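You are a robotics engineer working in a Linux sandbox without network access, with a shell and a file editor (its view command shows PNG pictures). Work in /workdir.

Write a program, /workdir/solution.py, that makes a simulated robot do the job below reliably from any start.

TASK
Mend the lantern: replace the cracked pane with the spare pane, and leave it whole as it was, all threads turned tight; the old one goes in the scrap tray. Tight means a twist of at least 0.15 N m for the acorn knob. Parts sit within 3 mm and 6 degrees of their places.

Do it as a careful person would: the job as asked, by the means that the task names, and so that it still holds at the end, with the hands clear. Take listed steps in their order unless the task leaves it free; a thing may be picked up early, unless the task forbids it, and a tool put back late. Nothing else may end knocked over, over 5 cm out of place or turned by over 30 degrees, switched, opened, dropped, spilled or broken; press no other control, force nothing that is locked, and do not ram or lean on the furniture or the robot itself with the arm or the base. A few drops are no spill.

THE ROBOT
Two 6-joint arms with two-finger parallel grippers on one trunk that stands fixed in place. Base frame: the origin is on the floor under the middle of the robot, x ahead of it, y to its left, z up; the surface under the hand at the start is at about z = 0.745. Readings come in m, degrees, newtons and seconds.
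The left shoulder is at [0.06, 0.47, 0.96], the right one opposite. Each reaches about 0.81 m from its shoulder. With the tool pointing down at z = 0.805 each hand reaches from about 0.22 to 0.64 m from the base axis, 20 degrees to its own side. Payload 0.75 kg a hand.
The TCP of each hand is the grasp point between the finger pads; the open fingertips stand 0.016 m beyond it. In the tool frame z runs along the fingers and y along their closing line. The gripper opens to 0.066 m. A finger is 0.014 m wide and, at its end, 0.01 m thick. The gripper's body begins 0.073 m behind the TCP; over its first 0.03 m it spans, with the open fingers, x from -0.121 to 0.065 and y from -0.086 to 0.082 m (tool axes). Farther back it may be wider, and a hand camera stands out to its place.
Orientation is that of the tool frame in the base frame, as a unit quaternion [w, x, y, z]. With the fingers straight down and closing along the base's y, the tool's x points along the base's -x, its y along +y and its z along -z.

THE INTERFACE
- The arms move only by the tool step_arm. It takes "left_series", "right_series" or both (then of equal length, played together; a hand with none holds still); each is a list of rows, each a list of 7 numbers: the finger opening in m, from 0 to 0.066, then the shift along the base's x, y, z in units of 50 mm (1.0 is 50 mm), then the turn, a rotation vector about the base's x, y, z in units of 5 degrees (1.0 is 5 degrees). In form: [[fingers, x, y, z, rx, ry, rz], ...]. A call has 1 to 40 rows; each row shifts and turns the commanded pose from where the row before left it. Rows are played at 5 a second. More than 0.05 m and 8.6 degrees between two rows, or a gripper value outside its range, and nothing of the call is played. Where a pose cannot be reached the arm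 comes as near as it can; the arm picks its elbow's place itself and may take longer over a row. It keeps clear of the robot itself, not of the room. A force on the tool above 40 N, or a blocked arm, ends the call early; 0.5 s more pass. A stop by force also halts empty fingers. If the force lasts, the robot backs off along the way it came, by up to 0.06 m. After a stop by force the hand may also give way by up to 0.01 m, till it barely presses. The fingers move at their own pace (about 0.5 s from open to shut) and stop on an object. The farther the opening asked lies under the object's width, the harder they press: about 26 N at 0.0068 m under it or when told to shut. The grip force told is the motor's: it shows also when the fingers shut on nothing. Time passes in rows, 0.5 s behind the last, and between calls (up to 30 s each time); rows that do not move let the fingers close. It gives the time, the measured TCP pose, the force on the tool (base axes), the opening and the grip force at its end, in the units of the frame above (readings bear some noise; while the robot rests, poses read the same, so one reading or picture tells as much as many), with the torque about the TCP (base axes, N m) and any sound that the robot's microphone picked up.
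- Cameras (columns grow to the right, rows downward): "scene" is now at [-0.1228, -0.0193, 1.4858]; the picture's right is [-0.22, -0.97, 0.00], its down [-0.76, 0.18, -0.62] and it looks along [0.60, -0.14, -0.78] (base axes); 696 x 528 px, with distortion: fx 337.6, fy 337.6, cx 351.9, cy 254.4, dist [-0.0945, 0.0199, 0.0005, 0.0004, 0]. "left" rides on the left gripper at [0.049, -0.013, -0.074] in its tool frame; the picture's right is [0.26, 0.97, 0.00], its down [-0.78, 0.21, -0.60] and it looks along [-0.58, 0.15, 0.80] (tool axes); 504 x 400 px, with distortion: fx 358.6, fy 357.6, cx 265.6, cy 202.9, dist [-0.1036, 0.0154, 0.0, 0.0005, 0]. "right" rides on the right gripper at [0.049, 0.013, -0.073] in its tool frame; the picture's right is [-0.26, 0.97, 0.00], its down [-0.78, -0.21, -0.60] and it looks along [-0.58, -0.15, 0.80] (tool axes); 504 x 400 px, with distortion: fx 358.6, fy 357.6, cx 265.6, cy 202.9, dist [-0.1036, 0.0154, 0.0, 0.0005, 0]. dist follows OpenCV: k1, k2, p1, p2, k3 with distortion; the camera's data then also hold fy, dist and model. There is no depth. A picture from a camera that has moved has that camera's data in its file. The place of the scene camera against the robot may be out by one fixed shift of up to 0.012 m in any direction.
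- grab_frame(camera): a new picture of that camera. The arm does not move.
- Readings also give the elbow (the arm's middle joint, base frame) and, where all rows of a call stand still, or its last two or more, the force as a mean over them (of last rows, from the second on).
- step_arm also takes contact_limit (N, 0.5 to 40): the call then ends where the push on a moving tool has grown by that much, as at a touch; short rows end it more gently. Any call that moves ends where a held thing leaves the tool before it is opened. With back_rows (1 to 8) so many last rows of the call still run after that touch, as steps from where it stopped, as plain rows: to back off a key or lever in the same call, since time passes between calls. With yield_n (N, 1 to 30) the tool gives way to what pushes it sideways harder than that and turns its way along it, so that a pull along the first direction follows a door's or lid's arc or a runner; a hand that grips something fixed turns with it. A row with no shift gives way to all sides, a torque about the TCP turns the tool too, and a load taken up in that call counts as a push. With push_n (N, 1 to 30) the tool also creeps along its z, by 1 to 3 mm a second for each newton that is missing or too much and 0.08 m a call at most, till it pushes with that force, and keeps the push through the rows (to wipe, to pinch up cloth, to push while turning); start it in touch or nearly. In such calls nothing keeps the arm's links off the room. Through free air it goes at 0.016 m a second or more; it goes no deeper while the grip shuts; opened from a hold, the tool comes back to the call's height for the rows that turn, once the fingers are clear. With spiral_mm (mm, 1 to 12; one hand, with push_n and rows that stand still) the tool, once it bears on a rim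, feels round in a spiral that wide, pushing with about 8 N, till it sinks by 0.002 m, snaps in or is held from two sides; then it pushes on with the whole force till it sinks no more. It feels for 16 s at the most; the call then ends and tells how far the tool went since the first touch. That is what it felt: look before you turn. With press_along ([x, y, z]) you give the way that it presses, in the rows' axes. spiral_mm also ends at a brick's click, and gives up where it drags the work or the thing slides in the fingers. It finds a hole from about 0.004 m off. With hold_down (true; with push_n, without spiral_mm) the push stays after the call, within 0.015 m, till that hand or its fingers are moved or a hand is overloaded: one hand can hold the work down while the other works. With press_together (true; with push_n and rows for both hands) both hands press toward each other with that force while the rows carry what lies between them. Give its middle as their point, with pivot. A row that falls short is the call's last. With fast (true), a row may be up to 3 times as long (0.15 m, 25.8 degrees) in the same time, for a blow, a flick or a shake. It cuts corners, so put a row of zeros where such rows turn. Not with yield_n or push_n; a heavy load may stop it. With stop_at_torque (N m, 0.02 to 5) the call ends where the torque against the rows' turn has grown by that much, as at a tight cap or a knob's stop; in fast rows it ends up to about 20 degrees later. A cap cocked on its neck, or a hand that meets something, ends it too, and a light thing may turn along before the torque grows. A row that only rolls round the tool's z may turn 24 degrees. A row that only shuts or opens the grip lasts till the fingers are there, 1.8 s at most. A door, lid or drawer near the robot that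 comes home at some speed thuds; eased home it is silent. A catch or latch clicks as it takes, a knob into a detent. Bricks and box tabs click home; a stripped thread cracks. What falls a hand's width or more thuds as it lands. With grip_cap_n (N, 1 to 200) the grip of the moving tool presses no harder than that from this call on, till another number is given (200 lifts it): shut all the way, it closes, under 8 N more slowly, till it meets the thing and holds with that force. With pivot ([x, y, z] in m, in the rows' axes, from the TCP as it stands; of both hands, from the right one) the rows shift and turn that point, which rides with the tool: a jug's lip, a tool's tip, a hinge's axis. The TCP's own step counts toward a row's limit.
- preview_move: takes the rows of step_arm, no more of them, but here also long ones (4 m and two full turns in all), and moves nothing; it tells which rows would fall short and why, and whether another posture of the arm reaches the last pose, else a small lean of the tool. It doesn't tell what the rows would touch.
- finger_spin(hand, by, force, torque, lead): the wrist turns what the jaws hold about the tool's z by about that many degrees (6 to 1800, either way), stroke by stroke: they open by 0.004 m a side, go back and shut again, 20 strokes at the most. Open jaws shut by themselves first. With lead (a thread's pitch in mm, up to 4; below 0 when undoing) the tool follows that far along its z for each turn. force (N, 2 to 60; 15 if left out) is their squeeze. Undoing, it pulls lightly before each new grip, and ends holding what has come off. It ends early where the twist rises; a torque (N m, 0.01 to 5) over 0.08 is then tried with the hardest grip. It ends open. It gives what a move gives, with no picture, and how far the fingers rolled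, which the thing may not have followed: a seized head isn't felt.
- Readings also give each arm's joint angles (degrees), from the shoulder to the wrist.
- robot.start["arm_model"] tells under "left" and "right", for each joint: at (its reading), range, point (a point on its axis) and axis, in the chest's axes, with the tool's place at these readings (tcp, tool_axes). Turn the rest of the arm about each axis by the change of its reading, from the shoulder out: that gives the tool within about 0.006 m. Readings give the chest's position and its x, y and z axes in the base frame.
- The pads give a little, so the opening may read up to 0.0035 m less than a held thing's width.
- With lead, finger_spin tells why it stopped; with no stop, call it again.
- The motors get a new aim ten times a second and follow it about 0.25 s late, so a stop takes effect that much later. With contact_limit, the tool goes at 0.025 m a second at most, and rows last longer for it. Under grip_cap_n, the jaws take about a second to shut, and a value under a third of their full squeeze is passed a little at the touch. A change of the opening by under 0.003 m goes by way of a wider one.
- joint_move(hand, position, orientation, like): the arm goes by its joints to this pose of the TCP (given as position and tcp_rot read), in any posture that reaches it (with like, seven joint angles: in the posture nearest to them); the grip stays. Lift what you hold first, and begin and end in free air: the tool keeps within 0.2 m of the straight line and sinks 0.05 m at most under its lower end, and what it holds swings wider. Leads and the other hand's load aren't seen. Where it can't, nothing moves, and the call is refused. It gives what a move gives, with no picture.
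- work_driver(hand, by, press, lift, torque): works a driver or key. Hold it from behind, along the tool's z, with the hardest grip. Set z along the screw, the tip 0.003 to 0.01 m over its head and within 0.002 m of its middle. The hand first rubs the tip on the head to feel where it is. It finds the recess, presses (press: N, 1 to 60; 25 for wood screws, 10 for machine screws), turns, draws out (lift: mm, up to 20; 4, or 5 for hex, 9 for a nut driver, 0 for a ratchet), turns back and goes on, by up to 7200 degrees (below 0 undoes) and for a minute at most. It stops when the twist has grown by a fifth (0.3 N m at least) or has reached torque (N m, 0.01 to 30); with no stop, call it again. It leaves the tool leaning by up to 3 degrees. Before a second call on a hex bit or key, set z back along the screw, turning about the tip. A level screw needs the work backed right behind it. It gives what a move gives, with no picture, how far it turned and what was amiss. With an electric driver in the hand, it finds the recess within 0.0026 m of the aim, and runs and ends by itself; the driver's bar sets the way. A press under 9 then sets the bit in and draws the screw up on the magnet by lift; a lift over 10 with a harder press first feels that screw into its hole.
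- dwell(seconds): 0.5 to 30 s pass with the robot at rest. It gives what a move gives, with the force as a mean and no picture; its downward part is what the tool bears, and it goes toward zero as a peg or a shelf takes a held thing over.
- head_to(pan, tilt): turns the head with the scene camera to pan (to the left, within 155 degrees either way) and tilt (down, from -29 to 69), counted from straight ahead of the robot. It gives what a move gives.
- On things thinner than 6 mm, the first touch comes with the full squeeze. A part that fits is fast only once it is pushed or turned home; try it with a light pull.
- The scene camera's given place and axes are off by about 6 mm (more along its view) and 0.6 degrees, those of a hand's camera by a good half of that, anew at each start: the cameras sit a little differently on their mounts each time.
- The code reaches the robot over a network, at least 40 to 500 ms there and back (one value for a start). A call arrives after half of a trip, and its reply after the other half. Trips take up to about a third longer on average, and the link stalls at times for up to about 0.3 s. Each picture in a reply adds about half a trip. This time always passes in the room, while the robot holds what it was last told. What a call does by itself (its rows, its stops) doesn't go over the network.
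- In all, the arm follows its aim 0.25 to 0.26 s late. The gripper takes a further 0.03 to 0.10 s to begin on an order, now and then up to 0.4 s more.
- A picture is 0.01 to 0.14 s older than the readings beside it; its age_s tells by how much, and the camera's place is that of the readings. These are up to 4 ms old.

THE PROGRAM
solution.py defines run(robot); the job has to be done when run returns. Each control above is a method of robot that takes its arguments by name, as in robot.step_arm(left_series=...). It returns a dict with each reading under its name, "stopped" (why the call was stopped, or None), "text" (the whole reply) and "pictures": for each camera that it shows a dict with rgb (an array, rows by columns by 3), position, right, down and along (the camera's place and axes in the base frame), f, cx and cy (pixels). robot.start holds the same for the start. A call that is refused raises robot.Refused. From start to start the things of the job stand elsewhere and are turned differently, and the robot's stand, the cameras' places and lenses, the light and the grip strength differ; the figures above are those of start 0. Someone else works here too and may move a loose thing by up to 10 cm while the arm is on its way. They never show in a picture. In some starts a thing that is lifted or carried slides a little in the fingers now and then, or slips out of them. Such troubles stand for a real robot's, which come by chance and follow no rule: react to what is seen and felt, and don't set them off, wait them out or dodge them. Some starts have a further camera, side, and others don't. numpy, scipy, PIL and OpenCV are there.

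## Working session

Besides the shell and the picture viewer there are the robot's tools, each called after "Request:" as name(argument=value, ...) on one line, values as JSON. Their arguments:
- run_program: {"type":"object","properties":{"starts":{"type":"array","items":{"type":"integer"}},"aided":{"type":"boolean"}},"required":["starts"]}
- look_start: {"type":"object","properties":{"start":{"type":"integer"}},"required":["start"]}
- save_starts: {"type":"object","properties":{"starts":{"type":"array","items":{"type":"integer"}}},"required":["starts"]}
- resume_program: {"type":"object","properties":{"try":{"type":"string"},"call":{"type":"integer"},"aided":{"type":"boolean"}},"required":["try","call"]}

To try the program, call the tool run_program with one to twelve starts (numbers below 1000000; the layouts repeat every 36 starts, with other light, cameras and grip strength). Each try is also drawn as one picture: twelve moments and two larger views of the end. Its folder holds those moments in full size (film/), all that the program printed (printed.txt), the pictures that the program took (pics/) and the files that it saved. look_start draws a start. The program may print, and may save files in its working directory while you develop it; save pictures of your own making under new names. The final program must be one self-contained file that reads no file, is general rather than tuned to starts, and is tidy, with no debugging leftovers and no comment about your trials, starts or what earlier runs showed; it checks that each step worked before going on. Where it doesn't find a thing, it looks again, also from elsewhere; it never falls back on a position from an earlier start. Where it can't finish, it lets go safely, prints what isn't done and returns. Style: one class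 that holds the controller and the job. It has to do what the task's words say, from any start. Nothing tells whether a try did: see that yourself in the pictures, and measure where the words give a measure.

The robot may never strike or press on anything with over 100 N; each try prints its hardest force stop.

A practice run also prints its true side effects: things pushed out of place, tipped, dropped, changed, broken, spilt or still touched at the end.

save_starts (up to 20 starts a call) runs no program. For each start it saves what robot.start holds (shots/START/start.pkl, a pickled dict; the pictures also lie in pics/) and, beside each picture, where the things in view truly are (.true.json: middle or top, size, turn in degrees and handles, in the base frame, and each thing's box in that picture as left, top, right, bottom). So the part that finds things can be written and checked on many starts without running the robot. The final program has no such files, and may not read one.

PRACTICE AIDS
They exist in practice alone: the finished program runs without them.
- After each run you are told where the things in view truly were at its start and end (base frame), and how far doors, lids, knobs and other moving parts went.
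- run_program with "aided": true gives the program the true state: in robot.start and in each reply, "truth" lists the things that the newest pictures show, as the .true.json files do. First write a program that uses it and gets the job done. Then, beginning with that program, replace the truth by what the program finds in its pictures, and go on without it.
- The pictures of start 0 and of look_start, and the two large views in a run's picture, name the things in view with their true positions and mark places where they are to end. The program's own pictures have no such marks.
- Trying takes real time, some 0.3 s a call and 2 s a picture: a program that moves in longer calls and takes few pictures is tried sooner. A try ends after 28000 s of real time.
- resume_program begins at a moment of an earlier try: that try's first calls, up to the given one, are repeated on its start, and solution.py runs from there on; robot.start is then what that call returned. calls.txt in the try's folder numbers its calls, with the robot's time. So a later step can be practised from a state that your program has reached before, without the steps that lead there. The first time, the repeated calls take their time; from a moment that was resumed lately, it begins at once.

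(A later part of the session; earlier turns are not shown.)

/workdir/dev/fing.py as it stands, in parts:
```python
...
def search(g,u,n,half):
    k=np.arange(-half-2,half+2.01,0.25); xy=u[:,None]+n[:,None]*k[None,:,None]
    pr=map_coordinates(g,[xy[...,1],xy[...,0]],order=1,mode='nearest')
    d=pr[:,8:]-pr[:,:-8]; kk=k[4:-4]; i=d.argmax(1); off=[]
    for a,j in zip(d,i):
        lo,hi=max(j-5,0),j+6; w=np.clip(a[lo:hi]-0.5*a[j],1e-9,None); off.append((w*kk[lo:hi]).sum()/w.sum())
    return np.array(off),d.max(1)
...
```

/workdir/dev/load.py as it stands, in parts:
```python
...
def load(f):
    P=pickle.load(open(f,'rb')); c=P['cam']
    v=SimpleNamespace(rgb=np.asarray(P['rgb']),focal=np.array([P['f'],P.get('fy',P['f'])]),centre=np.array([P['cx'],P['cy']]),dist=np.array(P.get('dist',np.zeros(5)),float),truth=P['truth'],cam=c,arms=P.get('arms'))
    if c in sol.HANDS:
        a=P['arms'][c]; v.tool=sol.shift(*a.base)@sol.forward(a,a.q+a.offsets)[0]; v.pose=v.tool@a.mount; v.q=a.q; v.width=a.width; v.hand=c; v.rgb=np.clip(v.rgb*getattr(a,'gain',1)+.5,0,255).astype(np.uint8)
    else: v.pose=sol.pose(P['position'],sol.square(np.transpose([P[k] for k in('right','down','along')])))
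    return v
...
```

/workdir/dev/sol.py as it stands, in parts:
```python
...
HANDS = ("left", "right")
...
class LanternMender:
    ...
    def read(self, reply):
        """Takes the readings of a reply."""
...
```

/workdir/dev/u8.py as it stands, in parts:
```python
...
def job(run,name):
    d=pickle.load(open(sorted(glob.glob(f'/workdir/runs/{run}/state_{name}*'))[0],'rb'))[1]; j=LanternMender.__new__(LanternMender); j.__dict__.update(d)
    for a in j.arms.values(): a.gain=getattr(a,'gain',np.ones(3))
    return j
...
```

Request:
run_program(starts=[200,201,202,203,204,205,206,207,208,209,210,211])

```text
start 200: the program ran to its end; ended at 967 s after 609 calls; force stops 0; side effects: none; picture: runs/056_start200/film.png
truly, at the start (base frame, m): lantern frame middle [0.428, 0.071, 0.838], turned -79.0 degrees; spare pane middle [0.477, -0.131, 0.8], turned -90.0 degrees; green pane middle [0.466, 0.078, 0.814], turned 101.0 degrees; blue pane middle [0.42, 0.109, 0.814], turned -169.0 degrees; toadstool roof middle [0.428, 0.071, 0.887], turned -79.0 degrees; acorn knob middle [0.428, 0.071, 0.928], turned -79.0 degrees; cracked pane middle [0.389, 0.063, 0.814], turned -79.0 degrees; scrap tray top [0.355, -0.195, 0.758], turned -90.0 degrees; folded green t-shirt middle [0.457, 0.405, 0.776], turned -89.0 degrees; scrap tray middle [0.355, -0.195, 0.763], turned -90.0 degrees; folded green t-shirt middle [0.467, 0.41, 0.755], turned -91.0 degrees; lantern project board middle [0.441, -0.016, 0.756], turned -90.0 degrees
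truly, at the end (base frame, m): lantern frame middle [0.432, 0.073, 0.838], turned -79.0 degrees; spare pane middle [0.394, 0.065, 0.814], turned -79.0 degrees; green pane middle [0.47, 0.081, 0.814], turned 101.0 degrees; blue pane middle [0.425, 0.111, 0.814], turned -169.0 degrees; toadstool roof middle [0.432, 0.073, 0.887], turned -79.0 degrees; acorn knob middle [0.432, 0.073, 0.928], turned 175.0 degrees; cracked pane middle [0.343, -0.202, 0.759], turned -94.0 degrees; scrap tray top [0.354, -0.195, 0.758], turned -90.0 degrees; scrap tray middle [0.354, -0.195, 0.763], turned -90.0 degrees; folded green t-shirt middle [0.457, 0.405, 0.776], turned -89.0 degrees; purple t-shirt middle [0.481, -0.538, 0.783]; laundry tray middle [0.477, -0.53, 0.772], turned -90.0 degrees; lantern project board middle [0.44, -0.015, 0.756], turned -90.0 degrees
The lantern is mended.

start 201: the program ran to its end; ended at 983 s after 547 calls; force stops 0; side effects: none; picture: runs/056_start201/film.png
truly, at the start (base frame, m): lantern frame middle [0.416, 0.096, 0.838], turned -101.0 degrees; spare pane middle [0.45, -0.127, 0.8], turned -93.0 degrees; yellow pane middle [0.409, 0.057, 0.814], turned -11.0 degrees; toadstool roof middle [0.416, 0.096, 0.887], turned -101.0 degrees; acorn knob middle [0.416, 0.096, 0.928], turned -101.0 degrees; cracked pane middle [0.377, 0.103, 0.814], turned -101.0 degrees; scrap tray top [0.325, -0.185, 0.758], turned -93.0 degrees; scrap tray middle [0.325, -0.185, 0.763], turned -93.0 degrees; lantern project board middle [0.42, -0.01, 0.756], turned -93.0 degrees; folded green t-shirt middle [0.407, 0.455, 0.776], turned -89.0 degrees; folded green t-shirt middle [0.417, 0.459, 0.755], turned -91.0 degrees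; lantern leaflet middle [0.73, -0.22, 0.878], turned -87.0 degrees; purple t-shirt middle [0.431, -0.488, 0.783]
truly, at the end (base frame, m): lantern frame middle [0.422, 0.095, 0.838], turned -95.0 degrees; spare pane middle [0.382, 0.099, 0.814], turned -94.0 degrees; toadstool roof middle [0.421, 0.095, 0.887], turned -94.0 degrees; acorn knob middle [0.422, 0.095, 0.928], turned 116.0 degrees; cracked pane middle [0.317, -0.202, 0.759], turned 160.0 degrees; scrap tray top [0.324, -0.184, 0.758], turned -93.0 degrees; folded green t-shirt middle [0.407, 0.455, 0.776], turned -89.0 degrees; scrap tray middle [0.324, -0.184, 0.763], turned -93.0 degrees; purple t-shirt middle [0.431, -0.488, 0.783]; folded green t-shirt middle [0.417, 0.459, 0.755], turned -91.0 degrees; laundry tray middle [0.427, -0.48, 0.772], turned -90.0 degrees; sign letter a middle [0.287, 0.647, 0.751], turned -70.0 degrees; half moon middle [0.372, 0.653, 0.751], turned -65.0 degrees; lantern project board middle [0.419, -0.009, 0.756], turned -93.0 degrees
The lantern is mended.

start 202: the program ran to its end; ended at 913 s after 600 calls; force stops 0; side effects: none; picture: runs/056_start202/film.png
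truly, at the start (base frame, m): lantern frame middle [0.358, 0.068, 0.838], turned -68.0 degrees; spare pane middle [0.452, -0.097, 0.8], turned -87.0 degrees; yellow pane middle [0.373, 0.032, 0.814], turned 22.0 degrees; green pane middle [0.394, 0.083, 0.814], turned 112.0 degrees; blue pane middle [0.343, 0.105, 0.814], turned -158.0 degrees; toadstool roof middle [0.358, 0.068, 0.887], turned -68.0 degrees; acorn knob middle [0.358, 0.068, 0.928], turned -68.0 degrees; cracked pane middle [0.322, 0.054, 0.814], turned -68.0 degrees; scrap tray top [0.334, -0.169, 0.758], turned -87.0 degrees; scrap tray middle [0.334, -0.169, 0.763], turned -87.0 degrees; lantern project board middle [0.409, 0.016, 0.756], turned -87.0 degrees; folded green t-shirt middle [0.407, 0.455, 0.776], turned -89.0 degrees; lantern leaflet middle [0.735, -0.206, 0.878], turned -86.0 degrees; purple t-shirt middle [0.431, -0.488, 0.783]; folded green t-shirt middle [0.417, 0.459, 0.755], turned -91.0 degrees
truly, at the end (base frame, m): lantern frame middle [0.369, 0.065, 0.838], turned -67.0 degrees; spare pane middle [0.333, 0.049, 0.814], turned -67.0 degrees; green pane middle [0.405, 0.081, 0.814], turned 113.0 degrees; blue pane middle [0.353, 0.101, 0.814], turned -157.0 degrees; toadstool roof middle [0.369, 0.064, 0.887], turned -67.0 degrees; acorn knob middle [0.369, 0.065, 0.928], turned -160.0 degrees; cracked pane middle [0.323, -0.171, 0.759], turned -85.0 degrees; scrap tray top [0.333, -0.168, 0.758], turned -87.0 degrees; folded green t-shirt middle [0.407, 0.455, 0.776], turned -89.0 degrees; scrap tray middle [0.333, -0.168, 0.763], turned -87.0 degrees; purple t-shirt middle [0.431, -0.488, 0.783]; folded green t-shirt middle [0.417, 0.459, 0.755], turned -91.0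 degrees; laundry tray middle [0.427, -0.48, 0.772], turned -90.0 degrees
The lantern is mended.

start 203: the program ran to its end; ended at 1103 s after 647 calls; force stops 0; side effects: none; picture: runs/056_start203/film.png
truly, at the start (base frame, m): lantern frame middle [0.434, 0.129, 0.838], turned -115.0 degrees; spare pane middle [0.439, -0.099, 0.8], turned -90.0 degrees; yellow pane middle [0.418, 0.094, 0.814], turned -25.0 degrees; toadstool roof middle [0.434, 0.129, 0.887], turned -115.0 degrees; acorn knob middle [0.434, 0.129, 0.928], turned -115.0 degrees; cracked pane middle [0.399, 0.146, 0.814], turned -115.0 degrees; scrap tray top [0.317, -0.164, 0.758], turned -90.0 degrees; lantern project board middle [0.402, 0.016, 0.756], turned -90.0 degrees; scrap tray middle [0.317, -0.164, 0.763], turned -90.0 degrees; folded green t-shirt middle [0.407, 0.455, 0.776], turned -89.0 degrees; folded green t-shirt middle [0.417, 0.459, 0.755], turned -91.0 degrees; lantern leaflet middle [0.693, -0.256, 0.878], turned -89.0 degrees
truly, at the end (base frame, m): lantern frame middle [0.438, 0.123, 0.838], turned -121.0 degrees; spare pane middle [0.405, 0.142, 0.814], turned -121.0 degrees; toadstool roof middle [0.438, 0.123, 0.887], turned -121.0 degrees; acorn knob middle [0.438, 0.123, 0.928], turned -66.0 degrees; cracked pane middle [0.313, -0.177, 0.759], turned -176.0 degrees; scrap tray top [0.316, -0.163, 0.758], turned -90.0 degrees; folded green t-shirt middle [0.407, 0.455, 0.776], turned -89.0 degrees; scrap tray middle [0.316, -0.163, 0.763], turned -90.0 degrees; purple t-shirt middle [0.431, -0.488, 0.783]; folded green t-shirt middle [0.417, 0.459, 0.755], turned -91.0 degrees; laundry tray middle [0.427, -0.48, 0.772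], turned -90.0 degrees; sign letter a middle [0.287, 0.647, 0.751], turned -70.0 degrees; half moon middle [0.372, 0.653, 0.751], turned -65.0 degrees; lantern leaflet middle [0.693, -0.256, 0.878], turned -89.0 degrees; lantern project board middle [0.402, 0.016, 0.756], turned -90.0 degrees
fit knob: the knob has moved
The lantern is mended.

start 204: the program ran to its end; ended at 1040 s after 620 calls; force stops 0; side effects: none; picture: runs/056_start204/film.png
truly, at the start (base frame, m): lantern frame middle [0.384, 0.058, 0.838], turned -103.0 degrees; spare pane middle [0.452, -0.109, 0.8], turned -89.0 degrees; yellow pane middle [0.374, 0.02, 0.814], turned -13.0 degrees; blue pane middle [0.393, 0.096, 0.814], turned 167.0 degrees; toadstool roof middle [0.384, 0.058, 0.887], turned -103.0 degrees; acorn knob middle [0.384, 0.058, 0.928], turned -103.0 degrees; cracked pane middle [0.346, 0.067, 0.814], turned -103.0 degrees; scrap tray top [0.332, -0.176, 0.758], turned -89.0 degrees; scrap tray middle [0.332, -0.176, 0.763], turned -89.0 degrees; lantern project board middle [0.414, 0.005, 0.756], turned -89.0 degrees; folded green t-shirt middle [0.407, 0.455, 0.776], turned -89.0 degrees; folded green t-shirt middle [0.417, 0.459, 0.755], turned -91.0 degrees
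truly, at the end (base frame, m): lantern frame middle [0.386, 0.057, 0.838], turned -105.0 degrees; spare pane middle [0.348, 0.066, 0.814], turned -105.0 degrees; yellow pane middle [0.376, 0.019, 0.814], turned -15.0 degrees; blue pane middle [0.396, 0.094, 0.814], turned 165.0 degrees; toadstool roof middle [0.386, 0.056, 0.887], turned -105.0 degrees; acorn knob middle [0.386, 0.057, 0.928], turned -105.0 degrees; cracked pane middle [0.321, -0.178, 0.759], turned -94.0 degrees; scrap tray top [0.331, -0.176, 0.758], turned -89.0 degrees; scrap tray middle [0.331, -0.176, 0.763], turned -89.0 degrees; folded green t-shirt middle [0.407, 0.455, 0.776], turned -89.0 degrees; purple t-shirt middle [0.431, -0.488, 0.783]; folded green t-shirt middle [0.417, 0.459, 0.755], turned -91.0 degrees; laundry tray middle [0.427, -0.48, 0.772], turned -90.0 degrees; sign letter a middle [0.287, 0.647, 0.751], turned -70.0 degrees; half moon middle [0.372, 0.653, 0.751], turned -65.0 degrees; lantern project board middle [0.413, 0.006, 0.756], turned -89.0 degrees
fit knob: the knob has moved
The lantern is mended.

start 205: the program ran to its end; ended at 1072 s after 645 calls; force stops 0; side effects: none; picture: runs/056_start205/film.png
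truly, at the start (base frame, m): lantern frame middle [0.358, -0.122, 0.838], turned -94.0 degrees; spare pane middle [0.448, -0.224, 0.8], turned -92.0 degrees; yellow pane middle [0.356, -0.16, 0.814], turned -4.0 degrees; green pane middle [0.397, -0.124, 0.814], turned 86.0 degrees; blue pane middle [0.361, -0.083, 0.814], turned 176.0 degrees; toadstool roof middle [0.358, -0.122, 0.887], turned -94.0 degrees; acorn knob middle [0.358, -0.122, 0.928], turned -94.0 degrees; cracked pane middle [0.319, -0.119, 0.814], turned -94.0 degrees; scrap tray top [0.324, -0.285, 0.758], turned -92.0 degrees; scrap tray middle [0.324, -0.285, 0.763], turned -92.0 degrees; lantern project board middle [0.415, -0.108, 0.756], turned -92.0 degrees; purple t-shirt middle [0.431, -0.588, 0.783]; laundry tray middle [0.427, -0.58, 0.772], turned -90.0 degrees; folded green t-shirt middle [0.407, 0.355, 0.776], turned -89.0 degrees
truly, at the end (base frame, m): lantern frame middle [0.364, -0.12, 0.838], turned -97.0 degrees; spare pane middle [0.325, -0.116, 0.814], turned -97.0 degrees; yellow pane middle [0.36, -0.159, 0.814], turned -7.0 degrees; blue pane middle [0.368, -0.081, 0.814], turned 174.0 degrees; toadstool roof middle [0.364, -0.121, 0.887], turned -96.0 degrees; acorn knob middle [0.364, -0.12, 0.928], turned 136.0 degrees; cracked pane middle [0.323, -0.296, 0.759], turned 167.0 degrees; scrap tray top [0.324, -0.284, 0.758], turned -92.0 degrees; folded green t-shirt middle [0.407, 0.355, 0.776], turned -89.0 degrees; scrap tray middle [0.324, -0.284, 0.763], turned -92.0 degrees; folded green t-shirt middle [0.417, 0.359, 0.755], turned -91.0 degrees; lantern project board middle [0.415, -0.107, 0.756], turned -92.0 degrees; purple t-shirt middle [0.431, -0.588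, 0.783]; laundry tray middle [0.427, -0.58, 0.772], turned -90.0 degrees
fit roof: the roof has moved
return lantern: stopped in row 9 (right hand): the held thing left the tool; the commanded pose is now the measured one
The lantern is mended.

start 206: the program ran to its end; ended at 946 s after 569 calls; force stops 0; side effects: none; picture: runs/056_start206/film.png
truly, at the start (base frame, m): lantern frame middle [0.452, 0.1, 0.838], turned -133.0 degrees; spare pane middle [0.531, -0.12, 0.8], turned -92.0 degrees; yellow pane middle [0.426, 0.071, 0.814], turned -43.0 degrees; blue pane middle [0.479, 0.128, 0.814], turned 137.0 degrees; toadstool roof middle [0.452, 0.1, 0.887], turned -133.0 degrees; acorn knob middle [0.452, 0.1, 0.928], turned -133.0 degrees; cracked pane middle [0.423, 0.126, 0.814], turned -133.0 degrees; scrap tray top [0.408, -0.181, 0.758], turned -92.0 degrees; scrap tray middle [0.408, -0.181, 0.763], turned -92.0 degrees; lantern project board middle [0.498, -0.004, 0.756], turned -92.0 degrees; folded green t-shirt middle [0.507, 0.455, 0.776], turned -89.0 degrees; folded green t-shirt middle [0.517, 0.459, 0.755], turned -91.0 degrees
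truly, at the end (base frame, m): lantern frame middle [0.451, 0.101, 0.838], turned -134.0 degrees; spare pane middle [0.423, 0.127, 0.814], turned -134.0 degrees; blue pane middle [0.478, 0.129, 0.814], turned 136.0 degrees; toadstool roof middle [0.451, 0.101, 0.887], turned -133.0 degrees; acorn knob middle [0.451, 0.101, 0.928], turned 71.0 degrees; cracked pane middle [0.407, -0.201, 0.759], turned -177.0 degrees; scrap tray top [0.407, -0.181, 0.758], turned -92.0 degrees; scrap tray middle [0.407, -0.181, 0.763], turned -92.0 degrees; folded green t-shirt middle [0.507, 0.455, 0.776], turned -89.0 degrees; purple t-shirt middle [0.531, -0.488, 0.783]; folded green t-shirt middle [0.517, 0.459, 0.755], turned -91.0 degrees; laundry tray middle [0.527, -0.48, 0.772], turned -90.0 degrees; sign letter a middle [0.387, 0.647, 0.751], turned -70.0 degrees
The lantern is mended.

start 207: the program ran to its end; ended at 970 s after 628 calls; force stops 0; side effects: none; picture: runs/056_start207/film.png
truly, at the start (base frame, m): lantern frame middle [0.467, 0.061, 0.838], turned -76.0 degrees; spare pane middle [0.501, -0.136, 0.8], turned -90.0 degrees; blue pane middle [0.458, 0.099, 0.814], turned -166.0 degrees; toadstool roof middle [0.467, 0.061, 0.887], turned -76.0 degrees; acorn knob middle [0.467, 0.061, 0.928], turned -76.0 degrees; cracked pane middle [0.429, 0.052, 0.814], turned -76.0 degrees; scrap tray top [0.379, -0.201, 0.758], turned -90.0 degrees; folded green t-shirt middle [0.457, 0.405, 0.776], turned -89.0 degrees; scrap tray middle [0.379, -0.201, 0.763], turned -90.0 degrees; folded green t-shirt middle [0.467, 0.41, 0.755], turned -91.0 degrees; lantern project board middle [0.465, -0.021, 0.756], turned -90.0 degrees
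truly, at the end (base frame, m): lantern frame middle [0.478, 0.056, 0.838], turned -77.0 degrees; spare pane middle [0.44, 0.049, 0.814], turned -78.0 degrees; blue pane middle [0.469, 0.095, 0.814], turned -167.0 degrees; toadstool roof middle [0.478, 0.057, 0.887], turned -78.0 degrees; acorn knob middle [0.478, 0.056, 0.928], turned -170.0 degrees; cracked pane middle [0.369, -0.204, 0.759], turned -91.0 degrees; scrap tray top [0.379, -0.2, 0.758], turned -90.0 degrees; scrap tray middle [0.379, -0.2, 0.763], turned -90.0 degrees; folded green t-shirt middle [0.457, 0.405, 0.776], turned -89.0 degrees; folded green t-shirt middle [0.467, 0.41, 0.755], turned -91.0 degrees; purple t-shirt middle [0.481, -0.538, 0.783]; laundry tray middle [0.477, -0.53, 0.772], turned -90.0 degrees; sign letter a middle [0.337, 0.597, 0.751], turned -70.0 degrees; half moon middle [0.422, 0.603, 0.751], turned -65.0 degrees; lantern project board middle [0.464, -0.021, 0.756], turned -90.0 degrees
remove knob: stopped in row 17 (left hand): the held thing left the tool; the commanded pose is now the measured one
remove roof: stopped in row 9 (left hand): the held thing left the tool; the commanded pose is now the measured one
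The lantern is mended.

start 208: the program ran to its end; ended at 981 s after 618 calls; force stops 0; side effects: none; picture: runs/056_start208/film.png
truly, at the start (base frame, m): lantern frame middle [0.429, 0.072, 0.838], turned -99.0 degrees; spare pane middle [0.448, -0.137, 0.8], turned -89.0 degrees; yellow pane middle [0.423, 0.033, 0.814], turned -9.0 degrees; blue pane middle [0.435, 0.111, 0.814], turned 171.0 degrees; toadstool roof middle [0.429, 0.072, 0.887], turned -99.0 degrees; acorn knob middle [0.429, 0.072, 0.928], turned -99.0 degrees; cracked pane middle [0.391, 0.078, 0.814], turned -99.0 degrees; scrap tray top [0.345, -0.153, 0.758], turned -176.0 degrees; lantern project board middle [0.41, -0.023, 0.756], turned -89.0 degrees; scrap tray middle [0.345, -0.153, 0.763], turned -176.0 degrees; folded green t-shirt middle [0.407, 0.405, 0.776], turned -89.0 degrees; folded green t-shirt middle [0.417, 0.41, 0.755], turned -91.0 degrees
truly, at the end (base frame, m): lantern frame middle [0.437, 0.069, 0.838], turned -91.0 degrees; spare pane middle [0.398, 0.069, 0.814], turned -91.0 degrees; yellow pane middle [0.436, 0.03, 0.814], turned -1.0 degrees; blue pane middle [0.437, 0.107, 0.814], turned 179.0 degrees; toadstool roof middle [0.436, 0.068, 0.887], turned -91.0 degrees; acorn knob middle [0.437, 0.069, 0.928], turned 117.0 degrees; cracked pane middle [0.347, -0.163, 0.759], turned -176.0 degrees; scrap tray top [0.344, -0.153, 0.758], turned -176.0 degrees; folded green t-shirt middle [0.407, 0.405, 0.776], turned -89.0 degrees; folded green t-shirt middle [0.417, 0.41, 0.755], turned -91.0 degrees; scrap tray middle [0.344, -0.153, 0.763], turned -176.0 degrees; purple t-shirt middle [0.431, -0.538, 0.783]; laundry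 tray middle [0.427, -0.53, 0.772], turned -90.0 degrees; sign letter a middle [0.287, 0.597, 0.751], turned -70.0 degrees; half moon middle [0.372, 0.603, 0.751], turned -65.0 degrees; lantern project board middle [0.409, -0.023, 0.756], turned -89.0 degrees
The lantern is mended.

start 209: the program ran to its end; ended at 1172 s after 633 calls; force stops 0; side effects: none; picture: runs/056_start209/film.png
truly, at the start (base frame, m): lantern frame middle [0.446, 0.074, 0.838], turned -110.0 degrees; spare pane middle [0.445, -0.195, 0.8], turned -89.0 degrees; yellow pane middle [0.433, 0.037, 0.814], turned -20.0 degrees; blue pane middle [0.459, 0.111, 0.814], turned 160.0 degrees; toadstool roof middle [0.446, 0.074, 0.887], turned -110.0 degrees; acorn knob middle [0.446, 0.074, 0.928], turned -110.0 degrees; cracked pane middle [0.41, 0.087, 0.814], turned -110.0 degrees; scrap tray top [0.349, -0.224, 0.758], turned 94.0 degrees; scrap tray middle [0.349, -0.224, 0.763], turned 94.0 degrees; lantern project board middle [0.407, -0.08, 0.756], turned -89.0 degrees; folded green t-shirt middle [0.407, 0.355, 0.776], turned -89.0 degrees; folded green t-shirt middle [0.417, 0.36, 0.755], turned -91.0 degrees
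truly, at the end (base frame, m): lantern frame middle [0.445, 0.074, 0.838], turned -109.0 degrees; spare pane middle [0.408, 0.086, 0.814], turned -109.0 degrees; blue pane middle [0.458, 0.11, 0.814], turned 160.0 degrees; toadstool roof middle [0.444, 0.073, 0.887], turned -110.0 degrees; acorn knob middle [0.445, 0.074, 0.928], turned 125.0 degrees; cracked pane middle [0.358, -0.234, 0.759], turned -151.0 degrees; scrap tray top [0.349, -0.224, 0.758], turned 94.0 degrees; scrap tray middle [0.349, -0.224, 0.763], turned 94.0 degrees; purple t-shirt middle [0.431, -0.588, 0.783]; lantern project board middle [0.407, -0.08, 0.756], turned -89.0 degrees; laundry tray middle [0.427, -0.58, 0.772], turned -90.0 degrees
The lantern is mended.

start 210: the program ran to its end; ended at 1137 s after 687 calls; force stops 0; side effects: none; picture: runs/056_start210/film.png
truly, at the start (base frame, m): lantern frame middle [0.526, 0.151, 0.838], turned -56.0 degrees; spare pane middle [0.554, -0.105, 0.8], turned -90.0 degrees; green pane middle [0.558, 0.172, 0.814], turned 124.0 degrees; blue pane middle [0.504, 0.183, 0.814], turned -146.0 degrees; toadstool roof middle [0.526, 0.151, 0.887], turned -56.0 degrees; acorn knob middle [0.526, 0.151, 0.928], turned -56.0 degrees; cracked pane middle [0.493, 0.129, 0.814], turned -56.0 degrees; scrap tray top [0.436, -0.075, 0.758], turned -55.0 degrees; scrap tray middle [0.436, -0.075, 0.763], turned -55.0 degrees; folded green t-shirt middle [0.507, 0.455, 0.776], turned -89.0 degrees; folded green t-shirt middle [0.517, 0.459, 0.755], turned -91.0 degrees; lantern project board middle [0.517, 0.01, 0.756], turned -90.0 degrees; sign letter a middle [0.387, 0.647, 0.751], turned -70.0 degrees; half moon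 middle [0.472, 0.653, 0.751], turned -65.0 degrees
truly, at the end (base frame, m): lantern frame middle [0.526, 0.153, 0.838], turned -67.0 degrees; spare pane middle [0.49, 0.138, 0.814], turned -68.0 degrees; green pane middle [0.561, 0.168, 0.814], turned 113.0 degrees; blue pane middle [0.511, 0.189, 0.814], turned -157.0 degrees; toadstool roof middle [0.526, 0.153, 0.887], turned -67.0 degrees; acorn knob middle [0.526, 0.153, 0.928], turned 152.0 degrees; cracked pane middle [0.429, -0.074, 0.759], turned -131.0 degrees; scrap tray top [0.435, -0.078, 0.758], turned -55.0 degrees; folded green t-shirt middle [0.507, 0.455, 0.776], turned -89.0 degrees; purple t-shirt middle [0.531, -0.488, 0.783]; folded green t-shirt middle [0.517, 0.459, 0.755], turned -91.0 degrees; laundry tray middle [0.527, -0.48, 0.772], turned -90.0 degrees; scrap tray middle [0.435, -0.078, 0.763], turned -55.0 degrees; sign letter a middle [0.387, 0.647, 0.751], turned -70.0 degrees
fit knob: the knob has moved
The lantern is mended.

start 211: the program ran to its end; ended at 1013 s after 597 calls; force stops 0; side effects: none; picture: runs/056_start211/film.png
truly, at the start (base frame, m): lantern frame middle [0.455, 0.079, 0.838], turned -83.0 degrees; spare pane middle [0.493, -0.141, 0.8], turned -95.0 degrees; yellow pane middle [0.46, 0.04, 0.814], turned 7.0 degrees; green pane middle [0.494, 0.083, 0.814], turned 97.0 degrees; blue pane middle [0.451, 0.118, 0.814], turned -173.0 degrees; toadstool roof middle [0.455, 0.079, 0.887], turned -83.0 degrees; acorn knob middle [0.455, 0.079, 0.928], turned -83.0 degrees; cracked pane middle [0.417, 0.074, 0.814], turned -83.0 degrees; scrap tray top [0.366, -0.195, 0.758], turned -95.0 degrees; scrap tray middle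 [0.366, -0.195, 0.763], turned -95.0 degrees; lantern project board middle [0.466, -0.023, 0.756], turned -95.0 degrees; folded green t-shirt middle [0.457, 0.405, 0.776], turned -89.0 degrees; folded green t-shirt middle [0.467, 0.409, 0.755], turned -91.0 degrees
truly, at the end (base frame, m): lantern frame middle [0.461, 0.08, 0.838], turned -85.0 degrees; spare pane middle [0.422, 0.075, 0.814], turned -85.0 degrees; blue pane middle [0.458, 0.118, 0.814], turned -175.0 degrees; toadstool roof middle [0.461, 0.079, 0.887], turned -85.0 degrees; acorn knob middle [0.461, 0.08, 0.928], turned 127.0 degrees; cracked pane middle [0.357, -0.206, 0.759], turned 160.0 degrees; scrap tray top [0.366, -0.195, 0.758], turned -95.0 degrees; folded green t-shirt middle [0.457, 0.405, 0.776], turned -89.0 degrees; scrap tray middle [0.366, -0.195, 0.763], turned -95.0 degrees; folded green t-shirt middle [0.467, 0.409, 0.755], turned -91.0 degrees; purple t-shirt middle [0.481, -0.538, 0.783]; laundry tray middle [0.477, -0.53, 0.772], turned -90.0 degrees; half moon middle [0.422, 0.603, 0.751], turned -65.0 degrees
fit roof: stopped in row 4 (left hand): the held thing left the tool; the commanded pose is now the measured one
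The lantern is mended.
```

```bash
cd /workdir/dev; head -c 900 ../runs/056_start200/calls.txt; echo; ls ../runs/056_start200; cat > t62.py <<'E'
import glob,re,numpy as np
for d in sorted(glob.glob('/workdir/runs/043_*')+glob.glob('/workdir/runs/050_*')):
    L=open(d+'/trace.txt').read().split('\n'); out=[]
    for i,l in enumerate(L):
        if l.startswith(('== fit_knob','== return_lantern')):
            g=lambda n:re.search(n+r' \[([^\]]*)\] y(\S+)',L[i+1])
            f,k,r=g('frame'),g('knob'),g('roof')
            if f and k: out.append((float(f.group(2)),round((float(k.group(2))-float(f.group(2)))%360,1)))
    print(d.split('/')[-1],out)
E
python3 t62.py
```

```text
1 1.1 s joint_move
2 3.4 s step_arm
3 4.3 s joint_move
4 7.7 s step_arm
5 7.8 s grab_frame
6 11.3 s step_arm
7 11.4 s grab_frame
8 14.4 s step_arm
9 14.5 s grab_frame
10 17.4 s step_arm
11 17.5 s grab_frame
12 20.3 s step_arm
13 20.5 s grab_frame
14 23.6 s step_arm
15 23.7 s grab_frame
16 26.3 s step_arm
17 26.5 s grab_frame
18 30.1 s step_arm
19 34.1 s step_arm
20 34.3 s grab_frame
21 37.2 s step_arm
22 37.3 s grab_frame
23 40.1 s step_arm
24 40.2 s grab_frame
25 43.2 s step_arm
26 43.3 s grab_frame
27 46.2 s step_arm
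28 46.4 s grab_frame
29 48.7 s step_arm
30 48.9 s grab_frame
31 53.3 s step_arm
32 59.8 s step_arm
33 60.0 s grab_frame
34 62.2 s step_arm
35 62.3 s grab_frame
36 64.7 s step_arm
37 67.6 s step_arm
38 67.8 s grab_frame
39 70.0 s step_arm
40 70.1 s grab_frame
41 72.5 s step_arm
42 76.1 s step_arm
43 76.2 s grab_frame
44 79.3 s step_arm
45 79.5 s grab_frame
46 83.6 s step_ar
calls.txt
film
film.png
pics
printed.txt
solution.py
043_start12 [(-118.0, 241.0), (-97.0, 242.0)]
043_start13 [(-124.0, 210.0), (-85.0, 210.0)]
043_start14 [(-118.0, 206.0), (-68.0, 207.0)]
043_start15 [(-123.0, 215.0), (-115.0, 215.0)]
043_start18 [(-119.0, 233.0), (-120.0, 234.0)]
043_start19 [(-116.0, 205.0), (-68.0, 206.0)]
043_start20 [(-119.0, 217.0), (-86.0, 217.0)]
043_start66 [(-136.0, 216.0), (-54.0, 216.0)]
050_start21 [(-108.0, 181.0), (-101.0, 181.0)]
050_start22 [(-119.0, 250.0), (-74.0, 250.0)]
050_start23 [(-110.0, 235.0), (-120.0, 234.0)]
050_start24 [(-124.0, 192.0), (-104.0, 193.0)]
050_start26 [(-121.0, 217.0), (-132.0, 218.0)]
050_start27 [(-127.0, 249.0), (-75.0, 250.0)]
050_start28 [(-123.0, 249.0), (-96.0, 249.0)]
050_start29 [(-117.0, 225.0), (-116.0, 225.0)]
050_start31 [(-119.0, 211.0), (-84.0, 211.0)]
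050_start32 [(-114.0, 241.0), (-133.0, 241.0)]
050_start33 []
050_start34 [(-109.0, 276.0), (-135.0, 276.0)]
```

```bash
cd /workdir/dev; cat > t63.py <<'E'
from u8 import *
import re
from scipy.spatial.transform import Rotation as R
for d in sorted(glob.glob('/workdir/runs/055_*')+glob.glob('/workdir/runs/054_*')):
    run=d.split('/')[-1]; m=re.findall(r'== fit_knob #(\d+)-(\d+)',open(d+'/trace.txt').read())
    if not m: continue
    a,b=map(int,m[-1]); j=job(run,'return_lantern'); f=open(d+'/calls.pkl','rb'); tw=[]; ret=[]
    while True:
        try: n,name,k,r=pickle.load(f)
        except EOFError: break
        if 'left_ft_torque' in r and a<=n<=b: tw.append(r['left_ft_torque'][2])
        if 'left_ft_torque' in r and n>b:
            for h in HANDS:
                if 0.02<r[h+'_grip_width']<0.028 and r[h+'_grip_force']>10: ret.append(r[h+'_ft_torque'][2])
    print(run,'drag %.3f'%np.median(j.drags),'last twists',tw[-14:-5],'| carrying: min/max',(min(ret),max(ret)) if ret else None)
E
python3 t63.py
```

```text
054_start101 drag 0.046 last twists [0.01, -0.02, 0.01, -0.15, 0.06, 0.19, 0.29, 0.36, 0.01] | carrying: min/max (-0.03, 0.02)
054_start103 drag 0.039 last twists [-0.02, 0.02, 0.0, -0.05, 0.03, 0.25, 0.34, 0.35, 0.01] | carrying: min/max (-0.05, 0.07)
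054_start104 drag 0.040 last twists [-0.07, 0.02, 0.11, 0.12, 0.19, 0.2, 0.26, 0.36, 0.01] | carrying: min/max (-0.05, 0.03)
054_start107 drag 0.028 last twists [0.04, 0.02, -0.06, 0.08, 0.16, 0.19, 0.26, 0.3, 0.0] | carrying: min/max (-0.04, 0.06)
054_start108 drag 0.035 last twists [-0.21, -0.01, 0.02, 0.09, 0.17, 0.25, 0.33, 0.33, -0.02] | carrying: min/max (-0.05, 0.02)
054_start109 drag 0.027 last twists [-0.05, -0.04, 0.06, 0.01, 0.16, 0.19, 0.33, 0.36, 0.01] | carrying: min/max (-0.1, 0.02)
054_start110 drag 0.031 last twists [0.0, -0.02, 0.0, 0.02, -0.12, 0.05, 0.3, 0.45, 0.0] | carrying: min/max (-0.03, 0.05)
054_start111 drag 0.037 last twists [-0.01, -0.02, 0.01, -0.14, 0.06, 0.23, 0.3, 0.37, -0.01] | carrying: min/max (0.0, 0.06)
054_start112 drag 0.033 last twists [-0.12, -0.04, 0.03, 0.1, 0.13, 0.29, 0.32, 0.34, -0.06] | carrying: min/max (-0.06, 0.04)
055_start113 drag 0.041 last twists [0.03, -0.05, 0.02, -0.13, 0.06, 0.21, 0.4, 0.4, 0.01] | carrying: min/max (-0.09, 0.01)
055_start114 drag 0.032 last twists [0.01, 0.01, -0.11, 0.07, 0.19, 0.25, 0.26, 0.27, 0.01] | carrying: min/max (-0.03, 0.08)
055_start115 drag 0.038 last twists [0.01, 0.01, 0.08, 0.11, 0.18, 0.23, 0.33, 0.36, 0.0] | carrying: min/max (-0.01, 0.07)
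055_start116 drag 0.046 last twists [0.0, 0.02, 0.02, 0.04, 0.02, 0.23, 0.37, 0.39, -0.01] | carrying: min/max (-0.06, 0.06)
055_start117 drag 0.027 last twists [-0.09, -0.06, 0.0, 0.11, 0.17, 0.26, 0.27, 0.3, -0.01] | carrying: min/max (-0.04, 0.01)
055_start118 drag 0.037 last twists [-0.03, -0.04, -0.04, 0.08, 0.16, 0.27, 0.23, 0.34, 0.03] | carrying: min/max (-0.03, 0.03)
055_start119 drag 0.044 last twists [-0.05, -0.1, -0.01, 0.09, 0.2, 0.23, 0.32, 0.42, 0.0] | carrying: min/max (-0.01, 0.04)
055_start120 drag 0.035 last twists [0.01, 0.03, -0.01, -0.19, 0.02, 0.24, 0.21, 0.33, 0.02] | carrying: min/max (-0.03, 0.02)
055_start121 drag 0.038 last twists [0.02, -0.02, -0.01, 0.01, -0.07, 0.14, 0.28, 0.38, -0.05] | carrying: min/max (-0.05, 0.02)
055_start139 drag 0.060 last twists [-0.07, 0.01, 0.04, 0.1, 0.17, 0.25, 0.34, 0.35, -0.01] | carrying: min/max (-0.03, 0.04)
055_start140 drag 0.028 last twists [-0.01, 0.03, 0.0, -0.04, 0.15, 0.25, 0.25, 0.24, -0.04] | carrying: min/max (-0.03, 0.03)
```

View /workdir/runs/056_start207/film.png

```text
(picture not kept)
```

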